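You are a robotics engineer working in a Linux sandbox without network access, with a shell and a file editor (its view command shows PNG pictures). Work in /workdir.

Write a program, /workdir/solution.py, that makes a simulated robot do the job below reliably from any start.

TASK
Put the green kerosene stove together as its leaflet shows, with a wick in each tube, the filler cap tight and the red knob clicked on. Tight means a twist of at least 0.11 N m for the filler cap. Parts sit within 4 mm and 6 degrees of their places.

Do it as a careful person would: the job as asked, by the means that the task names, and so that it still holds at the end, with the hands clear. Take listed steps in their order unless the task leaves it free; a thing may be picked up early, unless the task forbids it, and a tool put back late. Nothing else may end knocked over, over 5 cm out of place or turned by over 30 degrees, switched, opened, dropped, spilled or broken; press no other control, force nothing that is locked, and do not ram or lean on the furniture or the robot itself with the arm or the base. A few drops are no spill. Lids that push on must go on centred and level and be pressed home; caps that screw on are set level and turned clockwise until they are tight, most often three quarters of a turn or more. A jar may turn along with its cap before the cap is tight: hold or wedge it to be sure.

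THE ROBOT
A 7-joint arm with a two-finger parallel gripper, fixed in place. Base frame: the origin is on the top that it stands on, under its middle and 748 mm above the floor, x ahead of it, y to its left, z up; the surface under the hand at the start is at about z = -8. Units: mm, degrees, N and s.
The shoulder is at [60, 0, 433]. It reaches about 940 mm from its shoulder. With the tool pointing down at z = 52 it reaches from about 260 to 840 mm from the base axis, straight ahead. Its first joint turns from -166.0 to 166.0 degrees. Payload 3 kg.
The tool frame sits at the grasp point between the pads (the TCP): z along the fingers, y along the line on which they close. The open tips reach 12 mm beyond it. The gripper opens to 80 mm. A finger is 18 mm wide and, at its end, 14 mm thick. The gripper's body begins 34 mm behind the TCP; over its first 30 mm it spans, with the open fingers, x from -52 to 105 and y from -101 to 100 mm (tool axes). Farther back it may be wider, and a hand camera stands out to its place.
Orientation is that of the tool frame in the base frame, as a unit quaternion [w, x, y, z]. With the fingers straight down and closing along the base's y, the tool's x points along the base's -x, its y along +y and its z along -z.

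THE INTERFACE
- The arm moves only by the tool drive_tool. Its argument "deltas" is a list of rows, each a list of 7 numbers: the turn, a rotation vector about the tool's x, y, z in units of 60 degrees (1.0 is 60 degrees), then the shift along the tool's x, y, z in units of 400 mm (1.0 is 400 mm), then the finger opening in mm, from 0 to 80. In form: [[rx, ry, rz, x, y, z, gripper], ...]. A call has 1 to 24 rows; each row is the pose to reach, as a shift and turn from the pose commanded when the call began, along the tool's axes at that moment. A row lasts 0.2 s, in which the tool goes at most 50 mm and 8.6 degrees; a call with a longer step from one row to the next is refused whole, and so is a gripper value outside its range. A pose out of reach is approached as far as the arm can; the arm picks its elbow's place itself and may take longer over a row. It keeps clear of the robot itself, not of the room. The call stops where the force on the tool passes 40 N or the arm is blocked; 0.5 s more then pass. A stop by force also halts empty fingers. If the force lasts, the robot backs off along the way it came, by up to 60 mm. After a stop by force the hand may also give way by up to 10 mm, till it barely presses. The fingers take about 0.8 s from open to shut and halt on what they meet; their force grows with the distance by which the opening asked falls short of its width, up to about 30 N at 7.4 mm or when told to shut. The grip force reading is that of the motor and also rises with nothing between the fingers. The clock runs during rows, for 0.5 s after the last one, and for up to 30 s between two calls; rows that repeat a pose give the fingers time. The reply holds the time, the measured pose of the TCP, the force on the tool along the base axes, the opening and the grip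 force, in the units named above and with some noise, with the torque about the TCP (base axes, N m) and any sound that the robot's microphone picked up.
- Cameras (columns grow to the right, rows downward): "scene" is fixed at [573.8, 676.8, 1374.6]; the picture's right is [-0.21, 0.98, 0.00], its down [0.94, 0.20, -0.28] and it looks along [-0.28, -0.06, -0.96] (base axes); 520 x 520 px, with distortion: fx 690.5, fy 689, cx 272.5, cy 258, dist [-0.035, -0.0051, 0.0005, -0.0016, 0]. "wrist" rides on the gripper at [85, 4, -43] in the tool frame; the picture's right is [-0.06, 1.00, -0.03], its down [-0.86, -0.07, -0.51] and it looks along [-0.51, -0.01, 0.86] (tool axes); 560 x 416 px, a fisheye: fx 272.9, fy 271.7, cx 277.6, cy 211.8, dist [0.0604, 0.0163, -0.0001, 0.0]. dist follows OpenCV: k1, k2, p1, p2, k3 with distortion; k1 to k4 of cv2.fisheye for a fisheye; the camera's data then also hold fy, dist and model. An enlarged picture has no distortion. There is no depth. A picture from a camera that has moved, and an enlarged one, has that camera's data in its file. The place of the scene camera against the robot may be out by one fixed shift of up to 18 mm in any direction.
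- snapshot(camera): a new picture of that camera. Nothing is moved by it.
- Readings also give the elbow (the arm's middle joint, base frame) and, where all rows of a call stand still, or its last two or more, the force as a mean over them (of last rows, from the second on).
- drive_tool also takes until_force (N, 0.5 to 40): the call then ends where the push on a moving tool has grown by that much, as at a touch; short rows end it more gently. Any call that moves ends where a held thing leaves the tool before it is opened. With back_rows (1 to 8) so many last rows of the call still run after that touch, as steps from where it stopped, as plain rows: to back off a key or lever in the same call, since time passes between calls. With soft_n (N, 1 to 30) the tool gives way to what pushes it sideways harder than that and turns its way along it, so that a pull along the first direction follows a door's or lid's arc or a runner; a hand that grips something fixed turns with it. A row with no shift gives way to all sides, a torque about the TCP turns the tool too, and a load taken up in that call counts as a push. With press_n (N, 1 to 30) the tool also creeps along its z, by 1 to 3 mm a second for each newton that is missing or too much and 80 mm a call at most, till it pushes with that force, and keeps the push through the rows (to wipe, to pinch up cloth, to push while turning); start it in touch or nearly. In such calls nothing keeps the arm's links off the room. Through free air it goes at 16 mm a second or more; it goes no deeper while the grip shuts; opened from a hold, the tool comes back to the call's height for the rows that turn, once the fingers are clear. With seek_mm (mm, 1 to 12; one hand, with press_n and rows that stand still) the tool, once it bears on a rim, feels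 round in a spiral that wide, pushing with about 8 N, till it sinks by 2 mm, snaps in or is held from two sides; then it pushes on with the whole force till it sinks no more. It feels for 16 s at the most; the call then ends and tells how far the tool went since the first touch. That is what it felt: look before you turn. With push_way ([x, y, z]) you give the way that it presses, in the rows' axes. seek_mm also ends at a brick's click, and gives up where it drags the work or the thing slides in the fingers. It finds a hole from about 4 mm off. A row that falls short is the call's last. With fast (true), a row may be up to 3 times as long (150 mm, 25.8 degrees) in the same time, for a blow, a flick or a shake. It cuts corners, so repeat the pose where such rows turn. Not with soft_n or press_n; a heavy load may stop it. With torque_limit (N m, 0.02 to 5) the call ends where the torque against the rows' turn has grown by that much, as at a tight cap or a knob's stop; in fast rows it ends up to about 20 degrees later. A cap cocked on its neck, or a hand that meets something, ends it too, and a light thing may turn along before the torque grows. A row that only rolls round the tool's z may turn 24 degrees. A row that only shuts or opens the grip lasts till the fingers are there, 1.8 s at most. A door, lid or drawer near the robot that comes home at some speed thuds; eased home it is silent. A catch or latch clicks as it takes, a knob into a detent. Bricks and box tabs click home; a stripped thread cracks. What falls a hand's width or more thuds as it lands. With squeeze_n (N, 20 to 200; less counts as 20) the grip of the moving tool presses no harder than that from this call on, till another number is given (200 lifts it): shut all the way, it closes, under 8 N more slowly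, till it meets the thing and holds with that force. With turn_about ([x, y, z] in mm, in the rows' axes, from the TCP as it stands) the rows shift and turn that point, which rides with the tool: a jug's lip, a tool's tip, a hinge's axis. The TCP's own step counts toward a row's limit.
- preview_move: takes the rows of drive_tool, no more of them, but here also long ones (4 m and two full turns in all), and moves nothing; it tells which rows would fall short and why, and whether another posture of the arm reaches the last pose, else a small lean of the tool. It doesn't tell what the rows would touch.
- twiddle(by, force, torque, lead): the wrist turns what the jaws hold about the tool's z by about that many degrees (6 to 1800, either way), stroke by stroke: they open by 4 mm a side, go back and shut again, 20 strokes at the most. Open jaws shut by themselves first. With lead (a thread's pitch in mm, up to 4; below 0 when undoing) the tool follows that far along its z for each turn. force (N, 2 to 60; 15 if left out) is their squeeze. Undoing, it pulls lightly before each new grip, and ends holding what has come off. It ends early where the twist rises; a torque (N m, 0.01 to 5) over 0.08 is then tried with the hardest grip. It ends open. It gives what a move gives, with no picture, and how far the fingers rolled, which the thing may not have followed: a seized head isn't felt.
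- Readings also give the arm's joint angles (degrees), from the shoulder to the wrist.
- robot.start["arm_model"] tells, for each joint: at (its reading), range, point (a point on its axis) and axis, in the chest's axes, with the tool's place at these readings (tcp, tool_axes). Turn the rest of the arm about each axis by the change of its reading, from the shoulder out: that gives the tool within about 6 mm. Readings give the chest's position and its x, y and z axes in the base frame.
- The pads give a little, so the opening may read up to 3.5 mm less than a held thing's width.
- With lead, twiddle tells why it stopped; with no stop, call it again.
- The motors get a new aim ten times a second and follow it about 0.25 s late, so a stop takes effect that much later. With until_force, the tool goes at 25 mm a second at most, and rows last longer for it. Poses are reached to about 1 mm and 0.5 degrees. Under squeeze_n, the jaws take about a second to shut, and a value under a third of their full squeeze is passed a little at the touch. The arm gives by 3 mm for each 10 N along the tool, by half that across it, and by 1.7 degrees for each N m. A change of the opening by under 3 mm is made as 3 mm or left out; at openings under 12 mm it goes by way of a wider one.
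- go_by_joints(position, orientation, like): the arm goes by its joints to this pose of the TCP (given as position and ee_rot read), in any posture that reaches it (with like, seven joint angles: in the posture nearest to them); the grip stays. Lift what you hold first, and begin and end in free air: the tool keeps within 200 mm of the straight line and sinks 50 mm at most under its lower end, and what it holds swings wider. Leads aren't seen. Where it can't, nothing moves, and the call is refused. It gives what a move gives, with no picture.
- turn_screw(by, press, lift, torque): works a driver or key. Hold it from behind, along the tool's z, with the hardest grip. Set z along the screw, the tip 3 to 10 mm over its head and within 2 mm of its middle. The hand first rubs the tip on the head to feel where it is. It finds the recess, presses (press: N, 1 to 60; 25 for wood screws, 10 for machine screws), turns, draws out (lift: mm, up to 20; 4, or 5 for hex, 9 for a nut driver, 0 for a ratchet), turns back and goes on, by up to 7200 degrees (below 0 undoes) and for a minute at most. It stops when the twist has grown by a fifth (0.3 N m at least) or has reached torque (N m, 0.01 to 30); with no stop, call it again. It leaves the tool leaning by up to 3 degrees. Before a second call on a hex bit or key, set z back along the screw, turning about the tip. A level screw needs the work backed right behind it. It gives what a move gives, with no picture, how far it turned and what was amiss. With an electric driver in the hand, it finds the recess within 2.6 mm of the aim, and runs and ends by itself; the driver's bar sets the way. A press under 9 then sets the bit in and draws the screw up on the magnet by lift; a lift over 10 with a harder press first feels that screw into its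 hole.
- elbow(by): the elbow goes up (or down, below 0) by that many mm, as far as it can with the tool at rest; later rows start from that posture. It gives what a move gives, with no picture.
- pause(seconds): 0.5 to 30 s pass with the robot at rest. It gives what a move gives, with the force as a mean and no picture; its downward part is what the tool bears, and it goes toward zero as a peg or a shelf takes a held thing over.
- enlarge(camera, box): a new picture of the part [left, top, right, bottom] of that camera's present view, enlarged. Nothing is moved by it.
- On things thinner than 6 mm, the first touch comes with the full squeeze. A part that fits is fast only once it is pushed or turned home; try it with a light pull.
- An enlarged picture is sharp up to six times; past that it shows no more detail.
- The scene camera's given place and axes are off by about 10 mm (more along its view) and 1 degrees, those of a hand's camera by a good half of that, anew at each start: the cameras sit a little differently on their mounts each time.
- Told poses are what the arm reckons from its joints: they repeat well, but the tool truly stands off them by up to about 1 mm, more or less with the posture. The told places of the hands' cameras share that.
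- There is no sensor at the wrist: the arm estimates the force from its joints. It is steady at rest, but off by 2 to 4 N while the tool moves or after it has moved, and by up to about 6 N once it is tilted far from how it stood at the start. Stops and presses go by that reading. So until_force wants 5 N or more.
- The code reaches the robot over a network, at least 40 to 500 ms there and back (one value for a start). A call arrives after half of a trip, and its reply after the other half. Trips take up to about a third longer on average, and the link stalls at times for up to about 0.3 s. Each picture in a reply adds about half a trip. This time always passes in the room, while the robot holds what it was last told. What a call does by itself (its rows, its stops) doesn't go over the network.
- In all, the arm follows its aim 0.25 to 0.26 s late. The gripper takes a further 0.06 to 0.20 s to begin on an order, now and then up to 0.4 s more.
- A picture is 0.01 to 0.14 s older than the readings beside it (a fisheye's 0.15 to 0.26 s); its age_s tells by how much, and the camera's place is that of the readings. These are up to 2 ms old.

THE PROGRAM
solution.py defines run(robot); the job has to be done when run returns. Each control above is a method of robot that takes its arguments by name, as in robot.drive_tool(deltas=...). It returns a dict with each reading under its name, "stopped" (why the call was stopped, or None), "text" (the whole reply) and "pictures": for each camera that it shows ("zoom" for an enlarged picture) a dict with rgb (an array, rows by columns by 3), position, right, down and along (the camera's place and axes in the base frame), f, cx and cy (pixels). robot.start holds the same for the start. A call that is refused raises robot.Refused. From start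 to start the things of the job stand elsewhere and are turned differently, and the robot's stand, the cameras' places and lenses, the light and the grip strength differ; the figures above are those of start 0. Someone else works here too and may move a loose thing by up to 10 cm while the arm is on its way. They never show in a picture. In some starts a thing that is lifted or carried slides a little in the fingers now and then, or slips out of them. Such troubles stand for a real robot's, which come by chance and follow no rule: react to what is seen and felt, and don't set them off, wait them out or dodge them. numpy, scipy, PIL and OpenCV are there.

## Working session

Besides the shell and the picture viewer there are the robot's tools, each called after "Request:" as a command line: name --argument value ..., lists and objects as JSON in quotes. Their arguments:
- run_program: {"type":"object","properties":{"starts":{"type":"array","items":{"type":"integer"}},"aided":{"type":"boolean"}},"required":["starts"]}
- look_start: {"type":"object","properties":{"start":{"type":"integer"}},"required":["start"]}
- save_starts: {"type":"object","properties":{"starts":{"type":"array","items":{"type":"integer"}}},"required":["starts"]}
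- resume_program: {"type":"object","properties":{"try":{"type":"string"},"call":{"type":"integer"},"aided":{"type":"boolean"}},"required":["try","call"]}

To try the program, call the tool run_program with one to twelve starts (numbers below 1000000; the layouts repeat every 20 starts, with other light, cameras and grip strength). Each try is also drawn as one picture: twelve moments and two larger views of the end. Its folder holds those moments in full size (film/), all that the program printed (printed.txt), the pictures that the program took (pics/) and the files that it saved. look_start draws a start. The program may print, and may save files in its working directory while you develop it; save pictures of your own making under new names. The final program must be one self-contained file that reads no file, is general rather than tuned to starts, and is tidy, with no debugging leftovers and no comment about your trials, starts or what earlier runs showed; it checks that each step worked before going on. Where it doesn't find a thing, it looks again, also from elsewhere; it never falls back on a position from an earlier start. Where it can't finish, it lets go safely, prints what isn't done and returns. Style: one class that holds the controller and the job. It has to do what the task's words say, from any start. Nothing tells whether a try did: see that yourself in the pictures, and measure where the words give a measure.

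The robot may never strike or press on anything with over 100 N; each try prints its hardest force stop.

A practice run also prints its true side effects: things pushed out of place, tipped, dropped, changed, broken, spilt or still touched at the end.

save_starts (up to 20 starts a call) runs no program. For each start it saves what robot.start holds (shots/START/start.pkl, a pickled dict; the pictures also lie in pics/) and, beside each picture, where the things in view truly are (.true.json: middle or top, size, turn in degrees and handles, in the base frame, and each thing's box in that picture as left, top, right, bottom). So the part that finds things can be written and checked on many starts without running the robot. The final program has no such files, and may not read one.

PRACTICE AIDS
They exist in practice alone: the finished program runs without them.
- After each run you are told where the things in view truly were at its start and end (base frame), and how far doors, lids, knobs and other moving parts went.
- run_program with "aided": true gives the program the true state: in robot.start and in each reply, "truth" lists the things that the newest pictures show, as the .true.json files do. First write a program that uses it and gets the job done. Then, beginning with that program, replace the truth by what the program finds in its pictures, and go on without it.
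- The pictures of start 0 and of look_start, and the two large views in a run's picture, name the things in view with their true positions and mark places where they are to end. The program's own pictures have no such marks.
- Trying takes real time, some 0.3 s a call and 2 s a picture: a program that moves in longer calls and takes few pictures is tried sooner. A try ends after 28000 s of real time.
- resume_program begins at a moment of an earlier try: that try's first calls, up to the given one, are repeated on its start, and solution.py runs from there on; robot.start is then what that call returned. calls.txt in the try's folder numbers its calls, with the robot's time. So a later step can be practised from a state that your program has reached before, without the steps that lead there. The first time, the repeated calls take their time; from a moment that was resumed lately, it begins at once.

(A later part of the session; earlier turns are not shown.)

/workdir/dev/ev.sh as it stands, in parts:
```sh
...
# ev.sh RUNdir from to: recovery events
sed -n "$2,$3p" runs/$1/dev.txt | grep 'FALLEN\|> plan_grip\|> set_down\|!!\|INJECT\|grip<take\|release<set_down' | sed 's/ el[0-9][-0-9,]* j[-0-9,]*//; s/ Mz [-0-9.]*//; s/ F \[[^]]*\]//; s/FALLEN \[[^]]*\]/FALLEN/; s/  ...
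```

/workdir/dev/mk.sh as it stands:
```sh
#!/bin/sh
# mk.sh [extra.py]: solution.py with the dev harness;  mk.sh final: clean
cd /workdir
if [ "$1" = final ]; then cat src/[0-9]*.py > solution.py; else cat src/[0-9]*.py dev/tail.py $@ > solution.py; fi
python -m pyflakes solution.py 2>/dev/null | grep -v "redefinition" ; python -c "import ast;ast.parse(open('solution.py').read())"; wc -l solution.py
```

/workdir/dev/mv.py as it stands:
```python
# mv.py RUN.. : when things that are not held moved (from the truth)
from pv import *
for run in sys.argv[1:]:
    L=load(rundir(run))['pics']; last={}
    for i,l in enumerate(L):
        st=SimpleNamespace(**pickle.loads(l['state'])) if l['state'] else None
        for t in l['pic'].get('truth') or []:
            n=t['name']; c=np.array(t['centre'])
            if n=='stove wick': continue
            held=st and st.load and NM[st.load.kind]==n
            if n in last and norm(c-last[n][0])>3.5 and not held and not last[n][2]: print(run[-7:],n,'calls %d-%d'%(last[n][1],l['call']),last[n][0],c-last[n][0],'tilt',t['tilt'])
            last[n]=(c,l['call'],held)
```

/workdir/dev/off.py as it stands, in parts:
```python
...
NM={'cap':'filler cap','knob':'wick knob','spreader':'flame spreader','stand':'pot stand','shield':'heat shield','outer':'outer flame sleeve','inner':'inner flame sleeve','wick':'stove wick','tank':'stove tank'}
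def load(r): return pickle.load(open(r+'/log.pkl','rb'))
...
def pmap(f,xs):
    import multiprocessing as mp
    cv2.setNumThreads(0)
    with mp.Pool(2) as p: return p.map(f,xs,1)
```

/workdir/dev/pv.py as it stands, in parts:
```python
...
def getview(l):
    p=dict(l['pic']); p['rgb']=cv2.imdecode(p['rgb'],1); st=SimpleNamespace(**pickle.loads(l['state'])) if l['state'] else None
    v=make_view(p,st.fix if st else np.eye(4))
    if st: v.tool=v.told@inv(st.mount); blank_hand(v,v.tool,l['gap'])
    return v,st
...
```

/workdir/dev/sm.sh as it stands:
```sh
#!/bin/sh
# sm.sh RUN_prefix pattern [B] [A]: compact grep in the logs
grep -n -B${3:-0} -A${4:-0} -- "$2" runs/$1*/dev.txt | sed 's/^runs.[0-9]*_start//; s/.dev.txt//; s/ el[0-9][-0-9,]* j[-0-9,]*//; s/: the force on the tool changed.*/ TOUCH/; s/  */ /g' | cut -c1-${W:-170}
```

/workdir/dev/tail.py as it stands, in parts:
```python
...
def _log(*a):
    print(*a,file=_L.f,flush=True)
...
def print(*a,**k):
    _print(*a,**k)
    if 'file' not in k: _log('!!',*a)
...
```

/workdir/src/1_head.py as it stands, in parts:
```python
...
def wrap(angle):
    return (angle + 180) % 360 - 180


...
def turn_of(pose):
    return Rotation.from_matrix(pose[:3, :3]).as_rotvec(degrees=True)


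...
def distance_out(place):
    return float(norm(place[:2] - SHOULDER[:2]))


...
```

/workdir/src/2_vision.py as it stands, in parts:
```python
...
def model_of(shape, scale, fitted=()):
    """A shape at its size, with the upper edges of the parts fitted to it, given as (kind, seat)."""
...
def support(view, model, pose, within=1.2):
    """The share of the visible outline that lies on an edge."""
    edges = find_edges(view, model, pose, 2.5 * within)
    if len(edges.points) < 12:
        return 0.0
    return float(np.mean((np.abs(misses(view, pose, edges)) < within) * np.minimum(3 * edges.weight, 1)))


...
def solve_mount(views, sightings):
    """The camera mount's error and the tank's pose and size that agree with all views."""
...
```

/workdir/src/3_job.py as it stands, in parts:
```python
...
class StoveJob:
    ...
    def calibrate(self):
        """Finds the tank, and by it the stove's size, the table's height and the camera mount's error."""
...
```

```bash
cd /workdir; cat > dev/mv2.py <<'EOF'
from pv import *
np.set_printoptions(precision=0)
for run in sorted(sum([glob.glob('runs/%s*'%a) for a in sys.argv[1:]],[])):
    try: L=load(run)['pics']
    except Exception: continue
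    last={}; touched=set()
    for i,l in enumerate(L):
        st=SimpleNamespace(**pickle.loads(l['state'])) if l['state'] else None
        if st and st.load: touched.add(NM[st.load.kind])
        for t in l['pic'].get('truth') or []:
            n=t['name']; c=np.array(t['centre'])
            if n=='stove wick' or n in touched: continue
            if n in last and norm(c-last[n][0])>15: print(run[5:8]+run[14:],n[:10],'r %.0f>%.0f d%.0f dyaw %.0f'%(distance_out(last[n][0]),distance_out(c),norm(c-last[n][0]),wrap(t['yaw']-last[n][1])),end=' | ')
            last[n]=(c,t['yaw'])
EOF
python dev/mv2.py 018 019 024 025 033
```

```text
01821 filler cap r 530>610 d100 dyaw -6 | 01822 folded t-s r 684>677 d22 dyaw -3 | 01824 wick knob r 529>467 d68 dyaw -1 | 01830 pot stand r 592>529 d81 dyaw 34 | 01830 wick holde r 704>726 d30 dyaw -3 | 01830 folded t-s r 621>614 d23 dyaw -2 | 01830 folded t-s r 614>621 d23 dyaw 2 | 01830 folded t-s r 621>614 d23 dyaw -2 | 01830 folded t-s r 614>621 d23 dyaw 2 | 01837 pot stand r 341>314 d75 dyaw 3 | 0190 heat shiel r 610>672 d67 dyaw 0 | 0190 heat shiel r 668>672 d70 dyaw 6 | 0190 folded t-s r 623>616 d22 dyaw -2 | 0190 folded t-s r 616>623 d22 dyaw 2 | 0190 folded t-s r 623>616 d22 dyaw -2 | 01911 inner flam r 798>822 d78 dyaw -79 | 01911 folded t-s r 554>546 d23 dyaw -3 | 01911 folded t-s r 546>554 d23 dyaw 3 | 01911 folded t-s r 554>546 d23 dyaw -3 | 01911 press leaf r 571>560 d19 dyaw 5 | 01911 press leaf r 560>550 d17 dyaw 1 | 01913 stove tank r 604>603 d57 dyaw 0 | 01922 filler cap r 508>558 d64 dyaw -7 | 01922 folded t-s r 684>677 d22 dyaw -3 | 01922 folded t-s r 677>684 d22 dyaw 3 | 01922 folded t-s r 684>677 d22 dyaw -3 | 0193 stove tank r 483>448 d85 dyaw -1 | 0199 pot stand r 398>340 d65 dyaw 0 | 02441 folded t-s r 587>579 d22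 dyaw -2 | 02441 heat shiel r 607>615 d31 dyaw 0 | 02441 folded t-s r 579>587 d22 dyaw 2 | 02441 folded t-s r 587>579 d22 dyaw -2 | 02441 stove leaf r 466>472 d31 dyaw -5 | 02444 folded t-s r 624>617 d23 dyaw -2 | 02450 outer flam r 705>1734 d1372 dyaw 36 | 02450 folded t-s r 621>613 d23 dyaw -2 | 02450 folded t-s r 613>621 d23 dyaw 2 | 02450 folded t-s r 621>613 d23 dyaw -2 | 02450 folded t-s r 613>621 d23 dyaw 2 | 02450 folded t-s r 621>613 d23 dyaw -2 | 02450 folded t-s r 613>621 d23 dyaw 2 | 02450 folded t-s r 621>613 d23 dyaw -2 | 02450 folded t-s r 613>621 d23 dyaw 2 | 02450 folded t-s r 621>613 d23 dyaw -2 | 02450 folded t-s r 613>621 d23 dyaw 2 | 02450 folded t-s r 621>613 d23 dyaw -2 | 02450 folded t-s r 613>621 d23 dyaw 2 | 02450 folded t-s r 621>613 d23 dyaw -2 | 02450 folded t-s r 613>621 d23 dyaw 2 | 02450 folded t-s r 621>613 d23 dyaw -2 | 02450 folded t-s r 613>621 d23 dyaw 2 | 02450 folded t-s r 621>613 d23 dyaw -2 | 02450 folded t-s r 613>621 d23 dyaw 2 | 02450 folded t-s r 621>613 d23 dyaw -2 | 02450 folded t-s r 613>621 d23 dyaw 2 | 02450 folded t-s r 621>613 d23 dyaw -2 | 02450 folded t-s r 613>621 d23 dyaw 2 | 02450 folded t-s r 621>613 d23 dyaw -2 | 02450 folded t-s r 613>621 d23 dyaw 2 | 02450 folded t-s r 621>613 d23 dyaw -2 | 02450 folded t-s r 613>621 d23 dyaw 2 | 02450 folded t-s r 621>613 d23 dyaw -2 | 02450 folded t-s r 613>621 d23 dyaw 2 | 02453 folded t-s r 421>413 d22 dyaw -2 | 02453 folded t-s r 413>421 d22 dyaw 2 | 02453 folded t-s r 421>413 d22 dyaw -2 | 02453 folded t-s r 413>421 d22 dyaw 2 | 02453 folded t-s r 421>413 d22 dyaw -2 | 02453 folded t-s r 413>421 d22 dyaw 2 | 02453 folded t-s r 421>413 d22 dyaw -2 | 02453 folded t-s r 413>421 d22 dyaw 2 | 02453 folded t-s r 421>413 d22 dyaw -2 | 02453 folded t-s r 413>421 d22 dyaw 2 | 02453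 folded t-s r 421>413 d22 dyaw -2 | 02453 folded t-s r 413>421 d22 dyaw 2 | 02453 folded t-s r 421>413 d22 dyaw -2 | 02453 folded t-s r 413>421 d22 dyaw 2 | 02453 folded t-s r 421>413 d22 dyaw -2 | 02453 folded t-s r 413>421 d22 dyaw 2 | 02453 folded t-s r 421>413 d22 dyaw -2 | 02453 folded t-s r 413>421 d22 dyaw 2 | 02453 folded t-s r 421>413 d22 dyaw -2 | 02453 folded t-s r 413>421 d22 dyaw 2 | 02454 heat shiel r 526>564 d68 dyaw 0 | 02456 heat shiel r 577>603 d58 dyaw 0 | 02456 heat shiel r 599>564 d35 dyaw -18 | 02457 folded t-s r 600>592 d22 dyaw -3 | 02457 stove tank r 573>531 d51 dyaw 0 | 02458 pot stand r 410>371 d52 dyaw 0 | 02459 pot stand r 296>309 d99 dyaw -2 | 02460 folded t-s r 623>616 d22 dyaw -2 | 02510 filler cap r 513>521 d75 dyaw -28 | 02510 wick knob r 529>520 d40 dyaw 5 | 02510 inner flam r 771>557 d225 dyaw -48 | 02514 filler cap r 245>410 d197 dyaw 8 | 02515 folded t-s r 592>584 d22 dyaw -3 | 02515 filler cap r 615>631 d19 dyaw -7 | 02515 folded t-s r 584>592 d22 dyaw 3 | 02515 folded t-s r 592>584 d22 dyaw -3 | 02515 wick knob r 659>979 d808 dyaw 162 | 02515 folded t-s r 584>592 d22 dyaw 3 | 02515 folded t-s r 592>584 d22 dyaw -3 | 02515 folded t-s r 584>592 d22 dyaw 3 | 02515 folded t-s r 592>584 d22 dyaw -3 | 02515 folded t-s r 584>592 d22 dyaw 3 | 02515 folded t-s r 592>584 d22 dyaw -3 | 02515 folded t-s r 584>592 d22 dyaw 3 | 02515 folded t-s r 592>584 d22 dyaw -3 | 02515 folded t-s r 584>592 d22 dyaw 3 | 02515 folded t-s r 592>584 d22 dyaw -3 | 02515 folded t-s r 584>592 d22 dyaw 3 | 02516 filler cap r 511>572 d105 dyaw -55 | 02516 wick knob r 461>414 d235 dyaw -141 | 02516 stove leaf r 465>461 d16 dyaw 0 | 02516 folded t-s r 610>602 d23 dyaw -2 | 02516 folded t-s r 602>610 d23 dyaw 2 | 02516 folded t-s r 610>602 d23 dyaw -2 | 02516 folded t-s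 r 602>610 d23 dyaw 2 | 02516 folded t-s r 610>602 d23 dyaw -2 | 02516 folded t-s r 602>610 d23 dyaw 2 | 02516 folded t-s r 610>602 d23 dyaw -2 | 02516 folded t-s r 602>610 d23 dyaw 2 | 02516 folded t-s r 610>602 d23 dyaw -2 | 02516 folded t-s r 602>610 d23 dyaw 2 | 02517 folded t-s r 600>592 d22 dyaw -3 | 02517 filler cap r 553>670 d189 dyaw 9 | 02517 folded t-s r 592>600 d22 dyaw 3 | 02517 folded t-s r 600>592 d22 dyaw -3 | 02517 folded t-s r 592>600 d22 dyaw 3 | 02517 folded t-s r 600>592 d22 dyaw -3 | 02517 folded t-s r 592>600 d22 dyaw 3 | 02517 folded t-s r 600>592 d22 dyaw -3 | 02517 wick knob r 702>630 d145 dyaw -62 | 02517 folded t-s r 592>600 d22 dyaw 3 | 02517 folded t-s r 600>592 d22 dyaw -3 | 02517 folded t-s r 592>600 d22 dyaw 3 | 02517 folded t-s r 600>592 d22 dyaw -3 | 02517 folded t-s r 592>600 d22 dyaw 3 | 02517 inner flam r 784>774 d28 dyaw 99 | 02517 folded t-s r 600>592 d22 dyaw -3 | 02517 folded t-s r 592>600 d22 dyaw 3 | 02517 folded t-s r 600>592 d22 dyaw -3 | 02517 folded t-s r 592>600 d22 dyaw 3 | 02517 inner flam r 773>751 d56 dyaw 0 | 02517 folded t-s r 600>592 d22 dyaw -3 | 02517 folded t-s r 592>600 d22 dyaw 3 | 02517 folded t-s r 600>592 d22 dyaw -3 | 02517 flame spre r 577>600 d23 dyaw 0 | 02517 folded t-s r 592>600 d22 dyaw 3 | 02517 folded t-s r 600>592 d22 dyaw -3 | 02517 folded t-s r 592>600 d22 dyaw 3 | 02517 folded t-s r 600>592 d22 dyaw -3 | 02517 pot stand r 340>370 d30 dyaw -1 | 02517 folded t-s r 592>600 d22 dyaw 3 | 02517 folded t-s r 600>592 d22 dyaw -3 | 02517 pot stand r 370>241 d136 dyaw 23 | 02517 folded t-s r 592>600 d22 dyaw 3 | 02517 folded t-s r 600>592 d22 dyaw -3 | 02517 folded t-s r 592>600 d22 dyaw 3 | 02517 folded t-s r 600>592 d22 dyaw -3 | 02517 folded t-s r 592>600 d22 dyaw 3 | 02517 folded t-s r 600>592 d22 dyaw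 -3 | 02519 filler cap r 522>572 d119 dyaw -64 | 02519 wick knob r 610>572 d342 dyaw 140 | 0252 folded t-s r 684>677 d22 dyaw -3 | 0252 filler cap r 508>516 d16 dyaw -14 | 0252 folded t-s r 677>684 d22 dyaw 3 | 0252 folded t-s r 684>677 d22 dyaw -3 | 0252 wick knob r 549>578 d60 dyaw 83 | 0252 folded t-s r 677>684 d22 dyaw 3 | 0252 folded t-s r 684>677 d22 dyaw -3 | 0252 folded t-s r 677>684 d22 dyaw 3 | 0252 folded t-s r 684>677 d22 dyaw -3 | 0252 folded t-s r 677>684 d22 dyaw 3 | 0252 folded t-s r 684>677 d22 dyaw -3 | 0252 folded t-s r 677>684 d22 dyaw 3 | 0252 folded t-s r 684>677 d22 dyaw -3 | 0252 folded t-s r 677>684 d22 dyaw 3 | 0252 folded t-s r 684>677 d22 dyaw -3 | 0252 folded t-s r 677>684 d22 dyaw 3 | 0252 folded t-s r 684>677 d22 dyaw -3 | 0252 folded t-s r 677>684 d22 dyaw 3 | 0252 folded t-s r 684>677 d22 dyaw -3 | 0252 folded t-s r 677>684 d22 dyaw 3 | 0252 folded t-s r 684>677 d22 dyaw -3 | 0252 inner flam r 813>718 d118 dyaw -5 | 0252 folded t-s r 677>684 d22 dyaw 3 | 0252 folded t-s r 684>677 d22 dyaw -3 | 0252 inner flam r 718>745 d34 dyaw -41 | 0252 folded t-s r 677>684 d22 dyaw 3 | 0252 folded t-s r 684>677 d22 dyaw -3 | 0252 folded t-s r 677>684 d22 dyaw 3 | 0252 folded t-s r 684>677 d22 dyaw -3 | 0252 folded t-s r 677>684 d22 dyaw 3 | 0252 folded t-s r 684>677 d22 dyaw -3 | 0252 folded t-s r 677>684 d22 dyaw 3 | 0252 flame spre r 477>486 d45 dyaw 1 | 0252 folded t-s r 684>677 d22 dyaw -3 | 0252 outer flam r 800>897 d192 dyaw -150 | 0252 folded t-s r 677>684 d22 dyaw 3 | 0252 folded t-s r 684>677 d22 dyaw -3 | 0252 folded t-s r 677>684 d22 dyaw 3 | 0252 folded t-s r 684>677 d22 dyaw -3 | 0252 folded t-s r 677>684 d22 dyaw 3 | 0252 folded t-s r 684>677 d22 dyaw -3 | 0252 folded t-s r 677>684 d22 dyaw 3 | 0252 folded t-s r 684>677 d22 dyaw -3 | 0252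 folded t-s r 677>684 d22 dyaw 3 | 0252 folded t-s r 684>677 d22 dyaw -3 | 033300 folded t-s r 623>616 d22 dyaw -2 | 033300 pot stand r 411>279 d133 dyaw -2 | 033300 filler cap r 681>628 d59 dyaw -172 | 033300 folded t-s r 616>623 d22 dyaw 2 | 033300 folded t-s r 623>616 d22 dyaw -2 | 033301 folded t-s r 587>580 d22 dyaw -2 | 033301 folded t-s r 580>587 d22 dyaw 2 | 033301 folded t-s r 587>580 d22 dyaw -2 | 033301 folded t-s r 580>587 d22 dyaw 2 | 033301 folded t-s r 587>580 d22 dyaw -2 | 033301 folded t-s r 580>587 d22 dyaw 2 | 033301 folded t-s r 587>580 d22 dyaw -2 | 033301 folded t-s r 580>587 d22 dyaw 2 | 033301 folded t-s r 587>580 d22 dyaw -2 | 033301 flame spre r 549>561 d73 dyaw 8 | 033301 folded t-s r 580>587 d22 dyaw 2 | 033301 folded t-s r 587>580 d22 dyaw -2 | 033303 folded t-s r 587>579 d23 dyaw -2 | 033303 folded t-s r 579>587 d23 dyaw 2 | 033303 folded t-s r 587>579 d23 dyaw -2 | 033303 folded t-s r 579>587 d23 dyaw 2 | 033303 folded t-s r 587>579 d23 dyaw -2 | 033303 folded t-s r 579>587 d23 dyaw 2 | 033305 folded t-s r 615>608 d22 dyaw -3 | 033307 pot stand r 306>288 d84 dyaw 1 | 033308 folded t-s r 629>622 d23 dyaw -3 | 033311 filler cap r 646>597 d78 dyaw -6 | 033312 folded t-s r 646>639 d23 dyaw -2 | 033312 inner flam r 773>866 d94 dyaw 0 | 033312 folded t-s r 639>646 d23 dyaw 2 | 033312 folded t-s r 646>639 d23 dyaw -2 | 033312 folded t-s r 639>646 d23 dyaw 2 | 033312 folded t-s r 646>639 d23 dyaw -2 | 033312 folded t-s r 639>646 d23 dyaw 2 | 033312 folded t-s r 646>639 d23 dyaw -2 | 033312 folded t-s r 639>646 d23 dyaw 2 | 033312 folded t-s r 646>639 d23 dyaw -2 | 033312 folded t-s r 639>646 d23 dyaw 2 | 033312 folded t-s r 646>639 d23 dyaw -2 | 03342 folded t-s r 684>677 d22 dyaw -3 | 03342 pot stand r 282>251 d79 dyaw -2 | 03342 folded t-s r 677>684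 d22 dyaw 3 | 03342 folded t-s r 684>677 d22 dyaw -3 | 03375 folded t-s r 592>584 d22 dyaw -3 | 
```

```bash
cd /workdir; sed -i "s/if n=='stove wick' or n in touched/if n in('stove wick','folded t-shirt') or n in touched/" dev/mv2.py; sed -i "s/if n=='stove wick':/if n in('stove wick','folded t-shirt'):/" dev/mv.py; dev/sm.sh 033_start301 "measure_tank" | tail -1; dev/sm.sh 033_start301 "isn't where" 3 0 | cut -c1-130;  dev/sm.sh 033_start301 "find<survey" | awk '$5>0.7 || $6>0.7' | head -14 | cut -c1-100
```

```text
14: > measure_tank True s 1.023 table 0.3
177- > plan_grip knob cost 2.1 strain 2.1 turn 91 tilt 0 slant 0
178-159 t498 follow<fly<take [245.5 646.3 162. ] h-150 F [ 0.4 -0.2 0.4] Mz -0.07 g 41.9 0.0
179- #43 confirm<take knob 0.40 [244.7 646.5 0.3] tilt 0.0 err [-2.3 -1.5 2.4] tilt 0 
180:!! red knob: it isn't where it was
--
417- > plan_grip wick cost 0.2 strain 0.2 turn 41 tilt 0 slant 0
418-351 t1047 follow<fly<take [132.1 670.8 161.6] h170 F [-0.2 -0.1 0.2] Mz -0.07 g 25.9 0.0
419- #110 confirm<take stored wick 0.45 [132. 672. 6.2] tilt 0.0 err [ 0. -1. 1.4] tilt 0 
420:!! wick: it isn't where it was
--
547- > plan_grip wick cost 3.1 strain 3.1 turn 135 tilt 0 slant 0
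548-453 t1320 follow<fly<take [ 65.1 725.6 161.5] h-90 F [ 1. 0.9 -0.1] Mz -0.06 g 25.9 0.0
549- #148 confirm<take stored wick 0.47 [ 67.6 726.2 6.2] tilt 0.0 err [ 0.6 -1.8 1.4] tilt 0 
550:!! wick: it isn't where it was
--
643-534 t1538 follow<fly<take [-12.4 791.7 171.2] h-126 F [0.8 0.3 0.3] Mz -0.05 g 61.6 0.0
644-535 t1539 follow<fly<take [-26.5 804. 172.1] h-120 F [ 1.3 1. -0.1] Mz -0.05 g 61.6 0.0
645- #179 confirm<take inner 0.47 [-25.7 805.9 0.3] tilt 0.0 err [ 0.3 -1.1 2.6] tilt 0 
646:!! inner sleeve: it isn't where it was
--
752- #222 confirm<take spreader 0.86 [521. 295.6 0.3] tilt 0.0 err [-2. 0.6 2.5] tilt 0 
753-653 t1858 follow<feel<lower [521. 295.1 67.1] h60 F [0.8 0.3 0.3] Mz -0.04 g 30.6 0.0
754- #223 confirm<take spreader 0.32 [521.4 296.3 0.3] tilt 0.0 err [-46.6 59.3 2.5] tilt 0 
755:!! spreader: it isn't where it was
35: #24 find<survey stand 0.84 [310.4 248.8 0.3] tilt 0.0 yaw 57.0 err [-1.6 -0.2 2.4] tilt 0 yaw 0.
36: #24 find<survey stand 0.41 [320.8 229.7 0.3] tilt 0.0 yaw 70.4 err [ 8.8 -19.3 2.4] tilt 0 yaw 1
39: #25 find<survey shield 0.52 [ -5.4 606.6 0.3] tilt 0.0 err [-0.4 2.6 2.9] tilt 0 
40: #25 find<survey shield 0.31 [ 4.4 608.6 0.3] tilt 0.0 err [9.4 4.6 2.9] tilt 0 
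42: #26 find<survey shield 0.61 [ -1.4 604.5 0.3] tilt 0.0 err [3.6 0.5 2.9] tilt 0 
43: #26 find<survey shield 0.30 [ -5.1 614.5 0.3] tilt 0.0 err [-0.1 10.5 2.9] tilt 0 
47: #27 find<survey shield 0.28 [-110.3 692.5 0.3] tilt 0.0 err [-105.3 88.5 2.9] tilt 0 
48: #27 find<survey shield 0.29 [-132.6 613.6 0.3] tilt 0.0 err [-127.6 9.6 2.9] tilt 0 
50: #28 find<survey shield 0.34 [-111. 675.1 0.3] tilt 0.0 err [-106. 71.1 2.9] tilt 0 
51: #28 find<survey shield 0.29 [-97.8 677.1 0.3] tilt 0.0 err [-92.8 73.1 2.9] tilt 0 
53: #29 find<survey shield 0.72 [ -5.4 603.1 0.3] tilt 0.0 err [-0.4 -0.9 2.9] tilt 0 
54: #29 find<survey shield 0.33 [-15.1 607.5 0.3] tilt 0.0 err [-10.1 3.5 2.9] tilt 0 
56: #30 find<survey outer 0.66 [-117.7 708.9 0.3] tilt 0.0 err [ 0.3 -1.1 2.4] tilt 0 
57: #30 find<survey outer 0.35 [-113. 717.5 0.3] tilt 0.0 err [5. 7.5 2.4] tilt 0 
```

```bash
cd /workdir; head -14 runs/033_start301/dev.txt | sed 's/ el[0-9][-0-9,]* j[-0-9,]*//; s/ Mz [-0-9.]*//; s/  */ /g' | cut -c1-150; cat dev/t_cal.py
```

```text
2 t4 go_by_joints<swing<hover go_by_joints [153.9 543.5 460.4] h80 F [ 0.8 -0.3 0. ] g 80.0 0.1
4 t8 follow<measure_tank<calibrate [161.9 483.9 340.3] h78 F [-0.3 0. -0.8] g 80.0 0.0
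 #2 measure_tank<calibrate tank 0.89 [162.6 484.9 -15.3] tilt 0.3 yaw 52.2 err [ 0.9 5.8 -12.2] tilt 0 yaw 0.2 
6 t15 follow<measure_tank<calibrate [147.4 487.3 243.5] h-2 F [ 0.2 1.7 -0.1] g 80.0 0.0
 #3 measure_tank<calibrate tank 0.90 [170.8 478.1 -12. ] tilt 0.6 yaw 52.4 err [ 8.2 -1. -8.9] tilt 0 yaw 0.4 
8 t21 follow<measure_tank<calibrate [110. 538.5 225.8] h82 F [ 0.8 -0.3 0. ] g 80.0 0.1
 #4 measure_tank<calibrate tank 0.89 [166.4 482.8 -13.1] tilt 0.3 yaw 52.1 err [ 4.7 3.7 -10. ] tilt 0 yaw 0.1 
10 t26 follow<measure_tank<calibrate [229.6 513.4 227.2] h74 F [ 0.3 0.2 -0.5] g 80.0 0.0
 #5 measure_tank<calibrate tank 0.90 [158.5 483.9 -13.3] tilt 0.6 yaw 52.1 err [ -2.9 4.5 -10.2] tilt 0 yaw 0.1 
12 t33 follow<measure_tank<calibrate [179.1 481.1 243.5] h173 F [0.3 0.3 0.1] g 80.0 0.0
 #6 measure_tank<calibrate tank 0.89 [150.1 478.9 -17.7] tilt 0.8 yaw 52.4 err [-11.5 0.6 -13.4] tilt 0 yaw 0.4 
14 t40 follow<measure_tank<calibrate [158. 469.5 242.8] h78 F [0.9 0.3 0.1] g 80.0 0.1
 #7 measure_tank<calibrate tank 0.88 [162.5 487.6 -12.2] tilt 0.4 yaw 52.4 err [ 0.8 8.3 -9.1] tilt 0 yaw 0.4 
 > measure_tank True s 1.023 table 0.3
from off import *
def one(r):
    t0=time.time(); D=load(r); T=D['T']['stove tank'][0]
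    V=[make_view(l['pic'],np.eye(4)) for l in D['log'] if l['tag']=='tank']
    S=[spot_bare_tank(v,np.array(T['centre'][:2])+7) for v in V]
    fix,pose,s,stray=solve_mount(V,S)
    print(r[9:],np.array([x[2] for x in S]),'fix',fix[:3,3],turn_of(fix),'err',pose[:3,3]-np.r_[T['centre'][:2],T['foot_top_z'][0]],'%.1f size %.1f stray %.2f t %.0f'%(wrap(bearing(pose[:,0])-T['yaw']),216*s-T['size'][0],stray,time.time()-t0),flush=True)
    return r,(fix,pose,s)
pickle.dump(dict(pmap(one,RUNS)),open('dev/cal.pkl','wb'))
```

```bash
cd /workdir; cat dev/off.py | head -30; cat > dev/t_cal2.py <<'EOF'
from pv import *
np.set_printoptions(precision=2)
def one(r):
    try: L=[l for l in load(r)['pics'] if l['who'].startswith('measure_tank')][-6:]
    except Exception: return None
    T=[t for t in L[0]['pic']['truth'] if t['name']=='stove tank'][0]
    return r,[l['pic'] for l in L],[(l['fits'][-1][1],l['fits'][-1][0].scale,l['fits'][-1][2]) for l in L],T,[l['state'] for l in L]
R=[x for x in map(one,sorted(glob.glob('runs/024*')+glob.glob('runs/033*')+glob.glob('runs/019*'))) if x and len(x[1])==6]
pickle.dump(R,open('dev/cal2.pkl','wb'))
EOF
python dev/t_cal2.py; cat > dev/t_cal3.py <<'EOF'
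from pv import *
def case(c):
    r,P,S,T,st=c
    V=[getview(dict(pic=p,state=s,gap=80))[0] for p,s in zip(P,st)]
    return r,V,S,T
def one(c):
    r,V,S,T=case(c)
    fix,pose,s,stray=solve_mount(V,S)
    print(r[14:],'fix',fix[:3,3],turn_of(fix),'err',pose[:3,3]-np.r_[T['centre'][:2],T['foot_top_z'][0]],'size %.1f stray %.2f'%(216*s-T['size'][0],stray),'q %.2f'%np.mean([support(v,model_of('tank',s),pose) for v in V]),flush=True)
if __name__=='__main__': pmap(one,pickle.load(open('dev/cal2.pkl','rb')))
EOF
python dev/t_cal3.py
```

```text
import pickle,glob,sys,time,os
os.environ.setdefault('OMP_NUM_THREADS','1'); os.environ.setdefault('OPENBLAS_NUM_THREADS','1')
for f in sorted(glob.glob('/workdir/src/[0-9]*.py')): exec(compile(open(f).read(),f,'exec'))
np.set_printoptions(precision=2,suppress=True,linewidth=170)
RUNS=sorted(glob.glob('runs/011_*')+glob.glob('runs/012_*'))
NM={'cap':'filler cap','knob':'wick knob','spreader':'flame spreader','stand':'pot stand','shield':'heat shield','outer':'outer flame sleeve','inner':'inner flame sleeve','wick':'stove wick','tank':'stove tank'}
def load(r): return pickle.load(open(r+'/log.pkl','rb'))
def overlay(view,model,pose,im=None,col=(255,255,0)):
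    if im is None: im=np.ascontiguousarray(view.lens['rgb'][...,::-1])
    for u in project(view,carry(pose,outline(model,pose,view)[0])): cv2.circle(im,tuple(np.round(u*16).astype(int).tolist()),14,col,-1,cv2.LINE_AA,4)
    return im
def mont(ims,cols,out='v/a.png',s=1):
    h=max(i.shape[0] for i in ims); w=max(i.shape[1] for i in ims)
    ims=[cv2.copyMakeBorder(i,0,h-i.shape[0],0,w-i.shape[1],cv2.BORDER_CONSTANT) for i in ims]
    while len(ims)%cols: ims.append(np.zeros_like(ims[0]))
    m=np.vstack([np.hstack(ims[k:k+cols]) for k in range(0,len(ims),cols)])
    cv2.imwrite(out,cv2.resize(m,None,fx=s,fy=s,interpolation=cv2.INTER_AREA))
def pmap(f,xs):
    import multiprocessing as mp
    cv2.setNumThreads(0)
    with mp.Pool(2) as p: return p.map(f,xs,1)
0 fix [2.29 2.7  2.14] [-0.01  0.33  0.35] err [-0.33 -0.2  -0.06] size 0.1 stray 0.36 q 0.89
11 fix [ 5.21 -2.9   5.38] [-0.06  0.23  0.16] err [-0.93  0.09 -0.16] size 0.7 stray 0.30 q 0.90
12 fix [-1.46 -0.99 -1.59] [-0.29 -0.08 -0.17] err [ 0.81 -0.5   0.37] size -1.6 stray 0.25 q 0.86
13 fix [2.28 5.1  0.74] [ 0.12  0.68 -0.24] err [0.23 0.32 0.58] size 0.2 stray 0.30 q 0.87
22 fix [-1.98  0.56 -6.35] [0.44 0.15 0.04] err [-0.32  1.24  0.69] size -0.5 stray 0.61 q 0.88
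3 fix [0.51 4.57 8.34] [-0.16 -0.02  0.46] err [ 0.07 -0.09  0.14] size 0.9 stray 0.27 q 0.88
5 fix [ 1.85  1.29 -6.01] [-0.14  0.31 -0.13] err [ 0.15 -0.53  0.34] size 0.6 stray 0.24 q 0.88
34 fix [-5.7  -3.67 -4.34] [ 0.42 -0.3  -0.11] err [ 0.14  0.35 -0.25] size 0.8 stray 0.25 q 0.90
7 fix [-0.81  3.72  2.2 ] [-0.08 -0.48  0.16] err [-0.45 -0.19  0.61] size 0.6 stray 0.26 q 0.87
6 fix [-0.04 -4.18  5.1 ] [ 0.12  0.16 -0.32] err [-0.32 -0.27  0.83] size -0.6 stray 0.31 q 0.89
8 fix [-0.85  0.52 -0.68] [ 0.17  0.19 -0.05] err [-0.61  0.41  0.57] size 0.1 stray 0.31 q 0.87
9 fix [ 5.24 -8.22 -4.29] [-0.43 -0.11  0.06] err [ 0.02 -1.39  0.49] size -0.2 stray 0.35 q 0.87
41 fix [ 2.9  -3.96 -3.73] [-0.04  0.31 -0.58] err [ 0.64 -0.13  0.36] size -0.2 stray 0.40 q 0.87
44 fix [-1.05 -1.27 -9.03] [0.1  0.47 0.28] err [ 1.16 -0.4   0.82] size -0.8 stray 0.82 q 0.88
42 fix [0.21 0.05 0.24] [-0.31 -0.15 -0.07] err [-137.3  -106.14  410.  ] size -203.9 stray 0.38 q 0.90
50 fix [10.82 -0.75 -7.13] [0.13 0.43 0.34] err [-0.31  0.72  0.03] size -0.1 stray 0.68 q 0.89
53 fix [-3.91 -2.81 -8.22] [ 0.62 -0.26 -0.3 ] err [-0.55  0.97  0.98] size -0.2 stray 0.29 q 0.88
54 fix [0.24 0.37 1.63] [-1.05  0.45 -0.01] err [-0.04 -0.1   1.48] size 1.1 stray 0.99 q 0.89
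55 fix [-5.29  0.81 -6.79] [ 0.06 -0.18  0.45] err [-0.74 -0.44  0.07] size 0.0 stray 0.22 q 0.90
56 fix [-3.05 -0.66  1.76] [0.23 0.49 0.04] err [ 0.36 -0.07 -0.26] size 0.4 stray 0.19 q 0.90
57 fix [-0.02  0.77 -0.46] [-0.33  0.07 -0.67] err [-0.13 -0.05  0.22] size 0.3 stray 0.23 q 0.90
58 fix [-2.05  4.9   3.35] [-0.02  0.47 -0.6 ] err [-0.87 -0.58 -1.37] size -0.3 stray 1.15 q 0.90
59 fix [-4.09  4.24  0.47] [ 0.16  0.2  -0.84] err [0.05 1.07 0.29] size 0.3 stray 0.33 q 0.90
60 fix [ 0.19 -2.71  1.44] [0.46 0.07 0.51] err [0.   0.64 0.38] size 0.4 stray 1.11 q 0.90
300 fix [ 3.24 -0.65 -4.2 ] [-0.29 -0.19 -0.36] err [-0.01  0.08  0.47] size 1.5 stray 0.27 q 0.89
301 fix [ 2.55 -0.99 -9.71] [ 0.21 -0.45 -0.01] err [-0.57 -0.22  2.25] size 1.0 stray 0.82 q 0.88
303 fix [ 5.61 -2.43  5.15] [ 0.82 -0.07 -0.08] err [-0.54  0.28  0.11] size 0.8 stray 0.38 q 0.88
305 fix [1.11 1.12 7.05] [ 0.09 -0.16 -0.09] err [-0.75 -0.29 -0.13] size 0.8 stray 0.25 q 0.89
306 fix [1.87 3.16 4.09] [-0.28 -0.23  0.14] err [-0.23  0.07  0.39] size -0.2 stray 0.40 q 0.89
307 fix [ 1.45 -2.66  9.75] [-0.38  0.2   0.52] err [-0.51 -0.04  0.49] size 0.5 stray 0.46 q 0.88
308 fix [ 0.23 -6.23  1.38] [-0.34  0.7  -0.16] err [-0.59 -0.15  0.16] size -0.3 stray 0.79 q 0.85
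309 fix [6.25 3.54 4.69] [-0.46  0.44  0.12] err [ 0.31 -1.    1.17] size -0.5 stray 0.23 q 0.88
311 fix [-0.82  6.4  -1.  ] [ 0.31 -0.28 -0.11] err [-0.42  0.06 -0.18] size -0.5 stray 0.83 q 0.87
312 fix [5.91 0.47 0.08] [-0.44  1.07  0.03] err [-0.81  0.23 -0.08] size 0.5 stray 0.78 q 0.88
42 fix [-2.6  -8.12  5.51] [-0.43 -0.1  -0.22] err [-0.21  0.26  0.09] size 0.5 stray 0.16 q 0.88
75 fix [ 0.44  2.98 -0.12] [-0.05 -0.43  0.02] err [-0.62 -0.93 -0.29] size 0.2 stray 0.30 q 0.89
```

```bash
cd /workdir; C=110 K=2 python dev/pv.py 033_start301 3 43 110 148 179 25 30; grep "find<survey knob\|confirm<take knob\|confirm<take stored\|confirm<take inner" runs/033_start301/dev.txt | awk '{$1=$1};1' | grep -v " 0.[0-3][0-9] " | cut -c1-90 | head -24
```

```text
#35 find<survey knob 0.92 [245.5 646.8 0.3] tilt 0.0 err [-1.5 -1.2 2.4] tilt 0
#43 confirm<take knob 0.40 [244.7 646.5 0.3] tilt 0.0 err [-2.3 -1.5 2.4] tilt 0
#88 find<survey knob 0.95 [246. 647.9 0.3] tilt 0.0 err [-1. -0.1 2.4] tilt 0
#89 confirm<take knob 0.96 [248.1 647.9 0.3] tilt 0.0 err [ 1.1 -0.1 2.4] tilt 0
#90 confirm<take knob 0.87 [247.3 648.5 0.3] tilt 0.0 err [0.3 0.5 2.4] tilt 0
#95 confirm<take stored wick 0.98 [127.2 732. 6.2] tilt 0.0 err [ 0.2 -1. 1.4] tilt 0
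#96 confirm<take stored wick 0.90 [127.5 731.9 6.2] tilt 0.0 err [ 0.5 -1.1 1.4] tilt 0
#100 confirm<take stored wick 0.97 [ 94.9 759. 6.2] tilt 0.0 err [ 0.9 -1. 1.4] tilt 0
#101 confirm<take stored wick 0.89 [ 95. 759.4 6.2] tilt 0.0 err [ 1. -0.6 1.4] tilt 0
#105 confirm<take stored wick 0.72 [158.8 705.2 6.2] tilt 0.0 err [-1.2 0.2 1.4] tilt 0
#106 confirm<take stored wick 0.84 [160.9 705.8 6.2] tilt 0.0 err [0.9 0.8 1.4] tilt 0
#110 confirm<take stored wick 0.45 [132. 672. 6.2] tilt 0.0 err [ 0. -1. 1.4] tilt 0
#138 confirm<take stored wick 0.97 [131.6 672.5 6.2] tilt 0.0 err [-0.4 -0.5 1.4] tilt 0
#139 confirm<take stored wick 0.91 [132.4 672.6 6.2] tilt 0.0 err [ 0.4 -0.4 1.4] tilt 0
#143 confirm<take stored wick 0.95 [ 99.9 699.5 6.2] tilt 0.0 err [-0.1 -0.5 1.4] tilt 0
#144 confirm<take stored wick 0.89 [ 99.8 700.2 6.2] tilt 0.0 err [-0.2 0.2 1.4] tilt 0
#148 confirm<take stored wick 0.47 [ 67.6 726.2 6.2] tilt 0.0 err [ 0.6 -1.8 1.4] tilt 0
#174 confirm<take stored wick 0.94 [ 68.3 727.6 6.2] tilt 0.0 err [ 1.3 -0.4 1.4] tilt 0
#175 confirm<take stored wick 0.88 [ 68.4 728.2 6.2] tilt 0.0 err [1.4 0.2 1.4] tilt 0
#179 confirm<take inner 0.47 [-25.7 805.9 0.3] tilt 0.0 err [ 0.3 -1.1 2.6] tilt 0
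#217 confirm<take inner 0.93 [-24.2 806.1 0.3] tilt 0.0 err [ 1.8 -0.9 2.6] tilt 0
#218 confirm<take inner 0.98 [-24.3 806.5 0.3] tilt 0.0 err [ 1.7 -0.5 2.6] tilt 0
```

View /workdir/v/a.png

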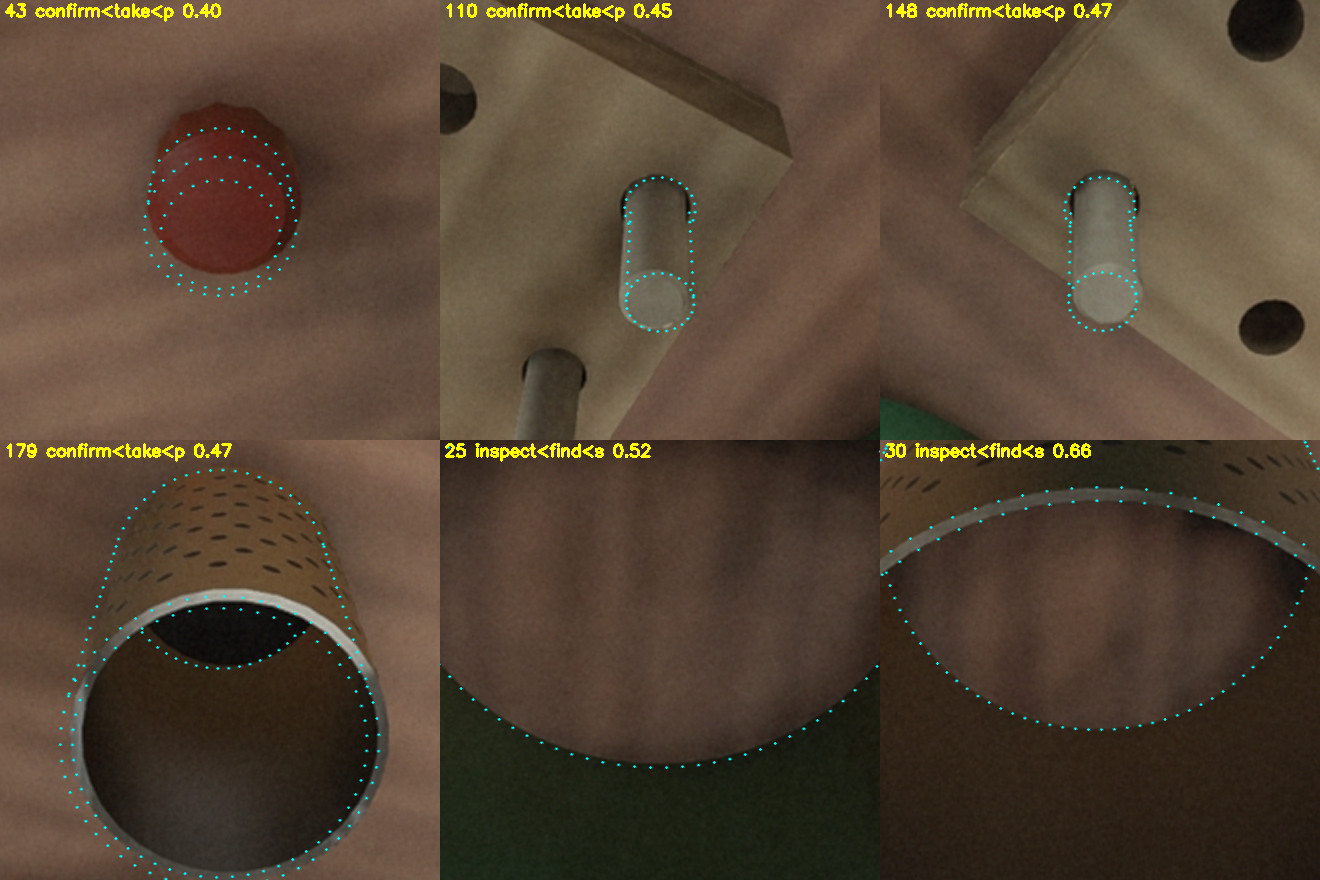

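```bash
cd /workdir; cat > dev/t_cal4.py <<'EOF'
from t_cal3 import *
import off
def one(c):
    r,V,S,T=case(c); X=[]
    ls=off.least_squares
    def spy(*a,**k): x=ls(*a,**k); X.append(x); return x
    off.least_squares=spy
    fix,pose,s,stray=solve_mount(V,S); off.least_squares=ls
    print(r[14:],'sizes',np.array([x[1] for x in S]),s,'age',[v.lens.get('age_s') for v in V],'f',[round(v.lens['f']) for v in V],'\n',X[-1].x[11:].reshape(-1,3).T)
    for k in range(2):
        S=[(pose,s,1)]*6; fix,pose,s,stray=solve_mount(V,S)
        print('   err',pose[:3,3]-np.r_[T['centre'][:2],T['foot_top_z'][0]],'size %.1f stray %.2f'%(216*s-T['size'][0],stray),flush=True)
for c in pickle.load(open('dev/cal2.pkl','rb')):
    if c[0][14:] in ('301','58','54','60'): one(c)
EOF
python dev/t_cal4.py
```

```text
54 sizes [1.1  1.12 1.14 1.12 1.12 1.12] 1.042095209324345 age [0.191, 0.186, 0.186, 0.182, 0.185, 0.189] f [817, 547, 544, 547, 547, 547] 
 [[-0.37  0.58  0.12 -0.99 -0.08  0.11]
 [-0.79  0.09 -0.52 -0.01  0.03  0.04]
 [-0.01  0.04 -0.   -0.04 -0.03  0.2 ]]
   err [-0.04 -0.09  1.5 ] size 1.1 stray 1.00
   err [-0.04 -0.09  1.5 ] size 1.0 stray 1.00
58 sizes [1.02 1.02 1.04 1.04 1.02 1.02] 0.99397903708481 age [0.259, 0.238, 0.246, 0.238, 0.233, 0.247] f [815, 540, 538, 537, 534, 538] 
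 [[-0.33  0.03 -0.17 -0.01  0.04  0.86]
 [ 0.12 -0.78 -0.12  1.15  0.26 -0.42]
 [ 0.01  0.01 -0.09  0.04 -0.02  0.01]]
   err [-0.87 -0.59 -1.36] size -0.3 stray 1.14
   err [-0.87 -0.59 -1.36] size -0.3 stray 1.14
60 sizes [1.02 1.04 1.02 1.02 1.04 1.04] 1.0067044028064323 age [0.236, 0.25, 0.237, 0.24, 0.255, 0.246] f [848, 570, 574, 567, 572, 568] 
 [[-0.02 -0.04  0.18  0.53  0.01 -0.29]
 [ 0.26 -0.28 -0.12  0.09 -0.03  0.03]
 [ 0.01 -0.05  0.02  1.11 -0.02 -0.03]]
   err [0.01 0.64 0.33] size 0.5 stray 1.11
   err [0.01 0.64 0.33] size 0.5 stray 1.10
301 sizes [1.04 1.04 1.04 1.04 1.06 1.04] 1.0231027576076361 age [0.18, 0.192, 0.195, 0.194, 0.179, 0.177] f [840, 561, 562, 562, 562, 560] 
 [[-0.52  0.05 -0.04 -0.55  0.12  0.73]
 [ 0.12 -0.03 -0.82  0.04  0.35 -0.16]
 [ 0.01  0.01 -0.47 -0.44  0.04  0.12]]
   err [-0.56 -0.24  2.2 ] size 1.0 stray 0.83
   err [-0.56 -0.25  2.19] size 1.0 stray 0.83
```

```bash
cd /workdir; cat > dev/x7.py <<'EOF'
_sm=solve_mount
def solve_mount(V,S):
    fix,pose,s,stray=r=_sm(V,S); T=[t for t in V[0].lens['truth'] if t['name']=='stove tank'][0]
    _log('CAL fix',fix[:3,3],'%.2f %.2f %.2f'%tuple(turn_of(fix)),'err',pose[:3,3]-np.r_[T['centre'][:2],T['foot_top_z'][0]],'size %.1f stray %.2f'%(216*s-T['size'][0],stray)); return r
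def _main(j):
    look=j.look; w=[0]
    def lk(*a,**k):
        time.sleep(w[0]); v=look(*a,**k); d=inv(j.tool)@v.tool; _log('DRIFT %.2f %.2f'%(norm(d[:3,3]),norm(turn_of(d)))); return v
    j.look=lk
    for w[0] in (0,0.6,2.5):
        j.fix=np.eye(4); j.tank=None; j.calibrate()
EOF
dev/mk.sh dev/x7.py
```

```text
1638 solution.py
```

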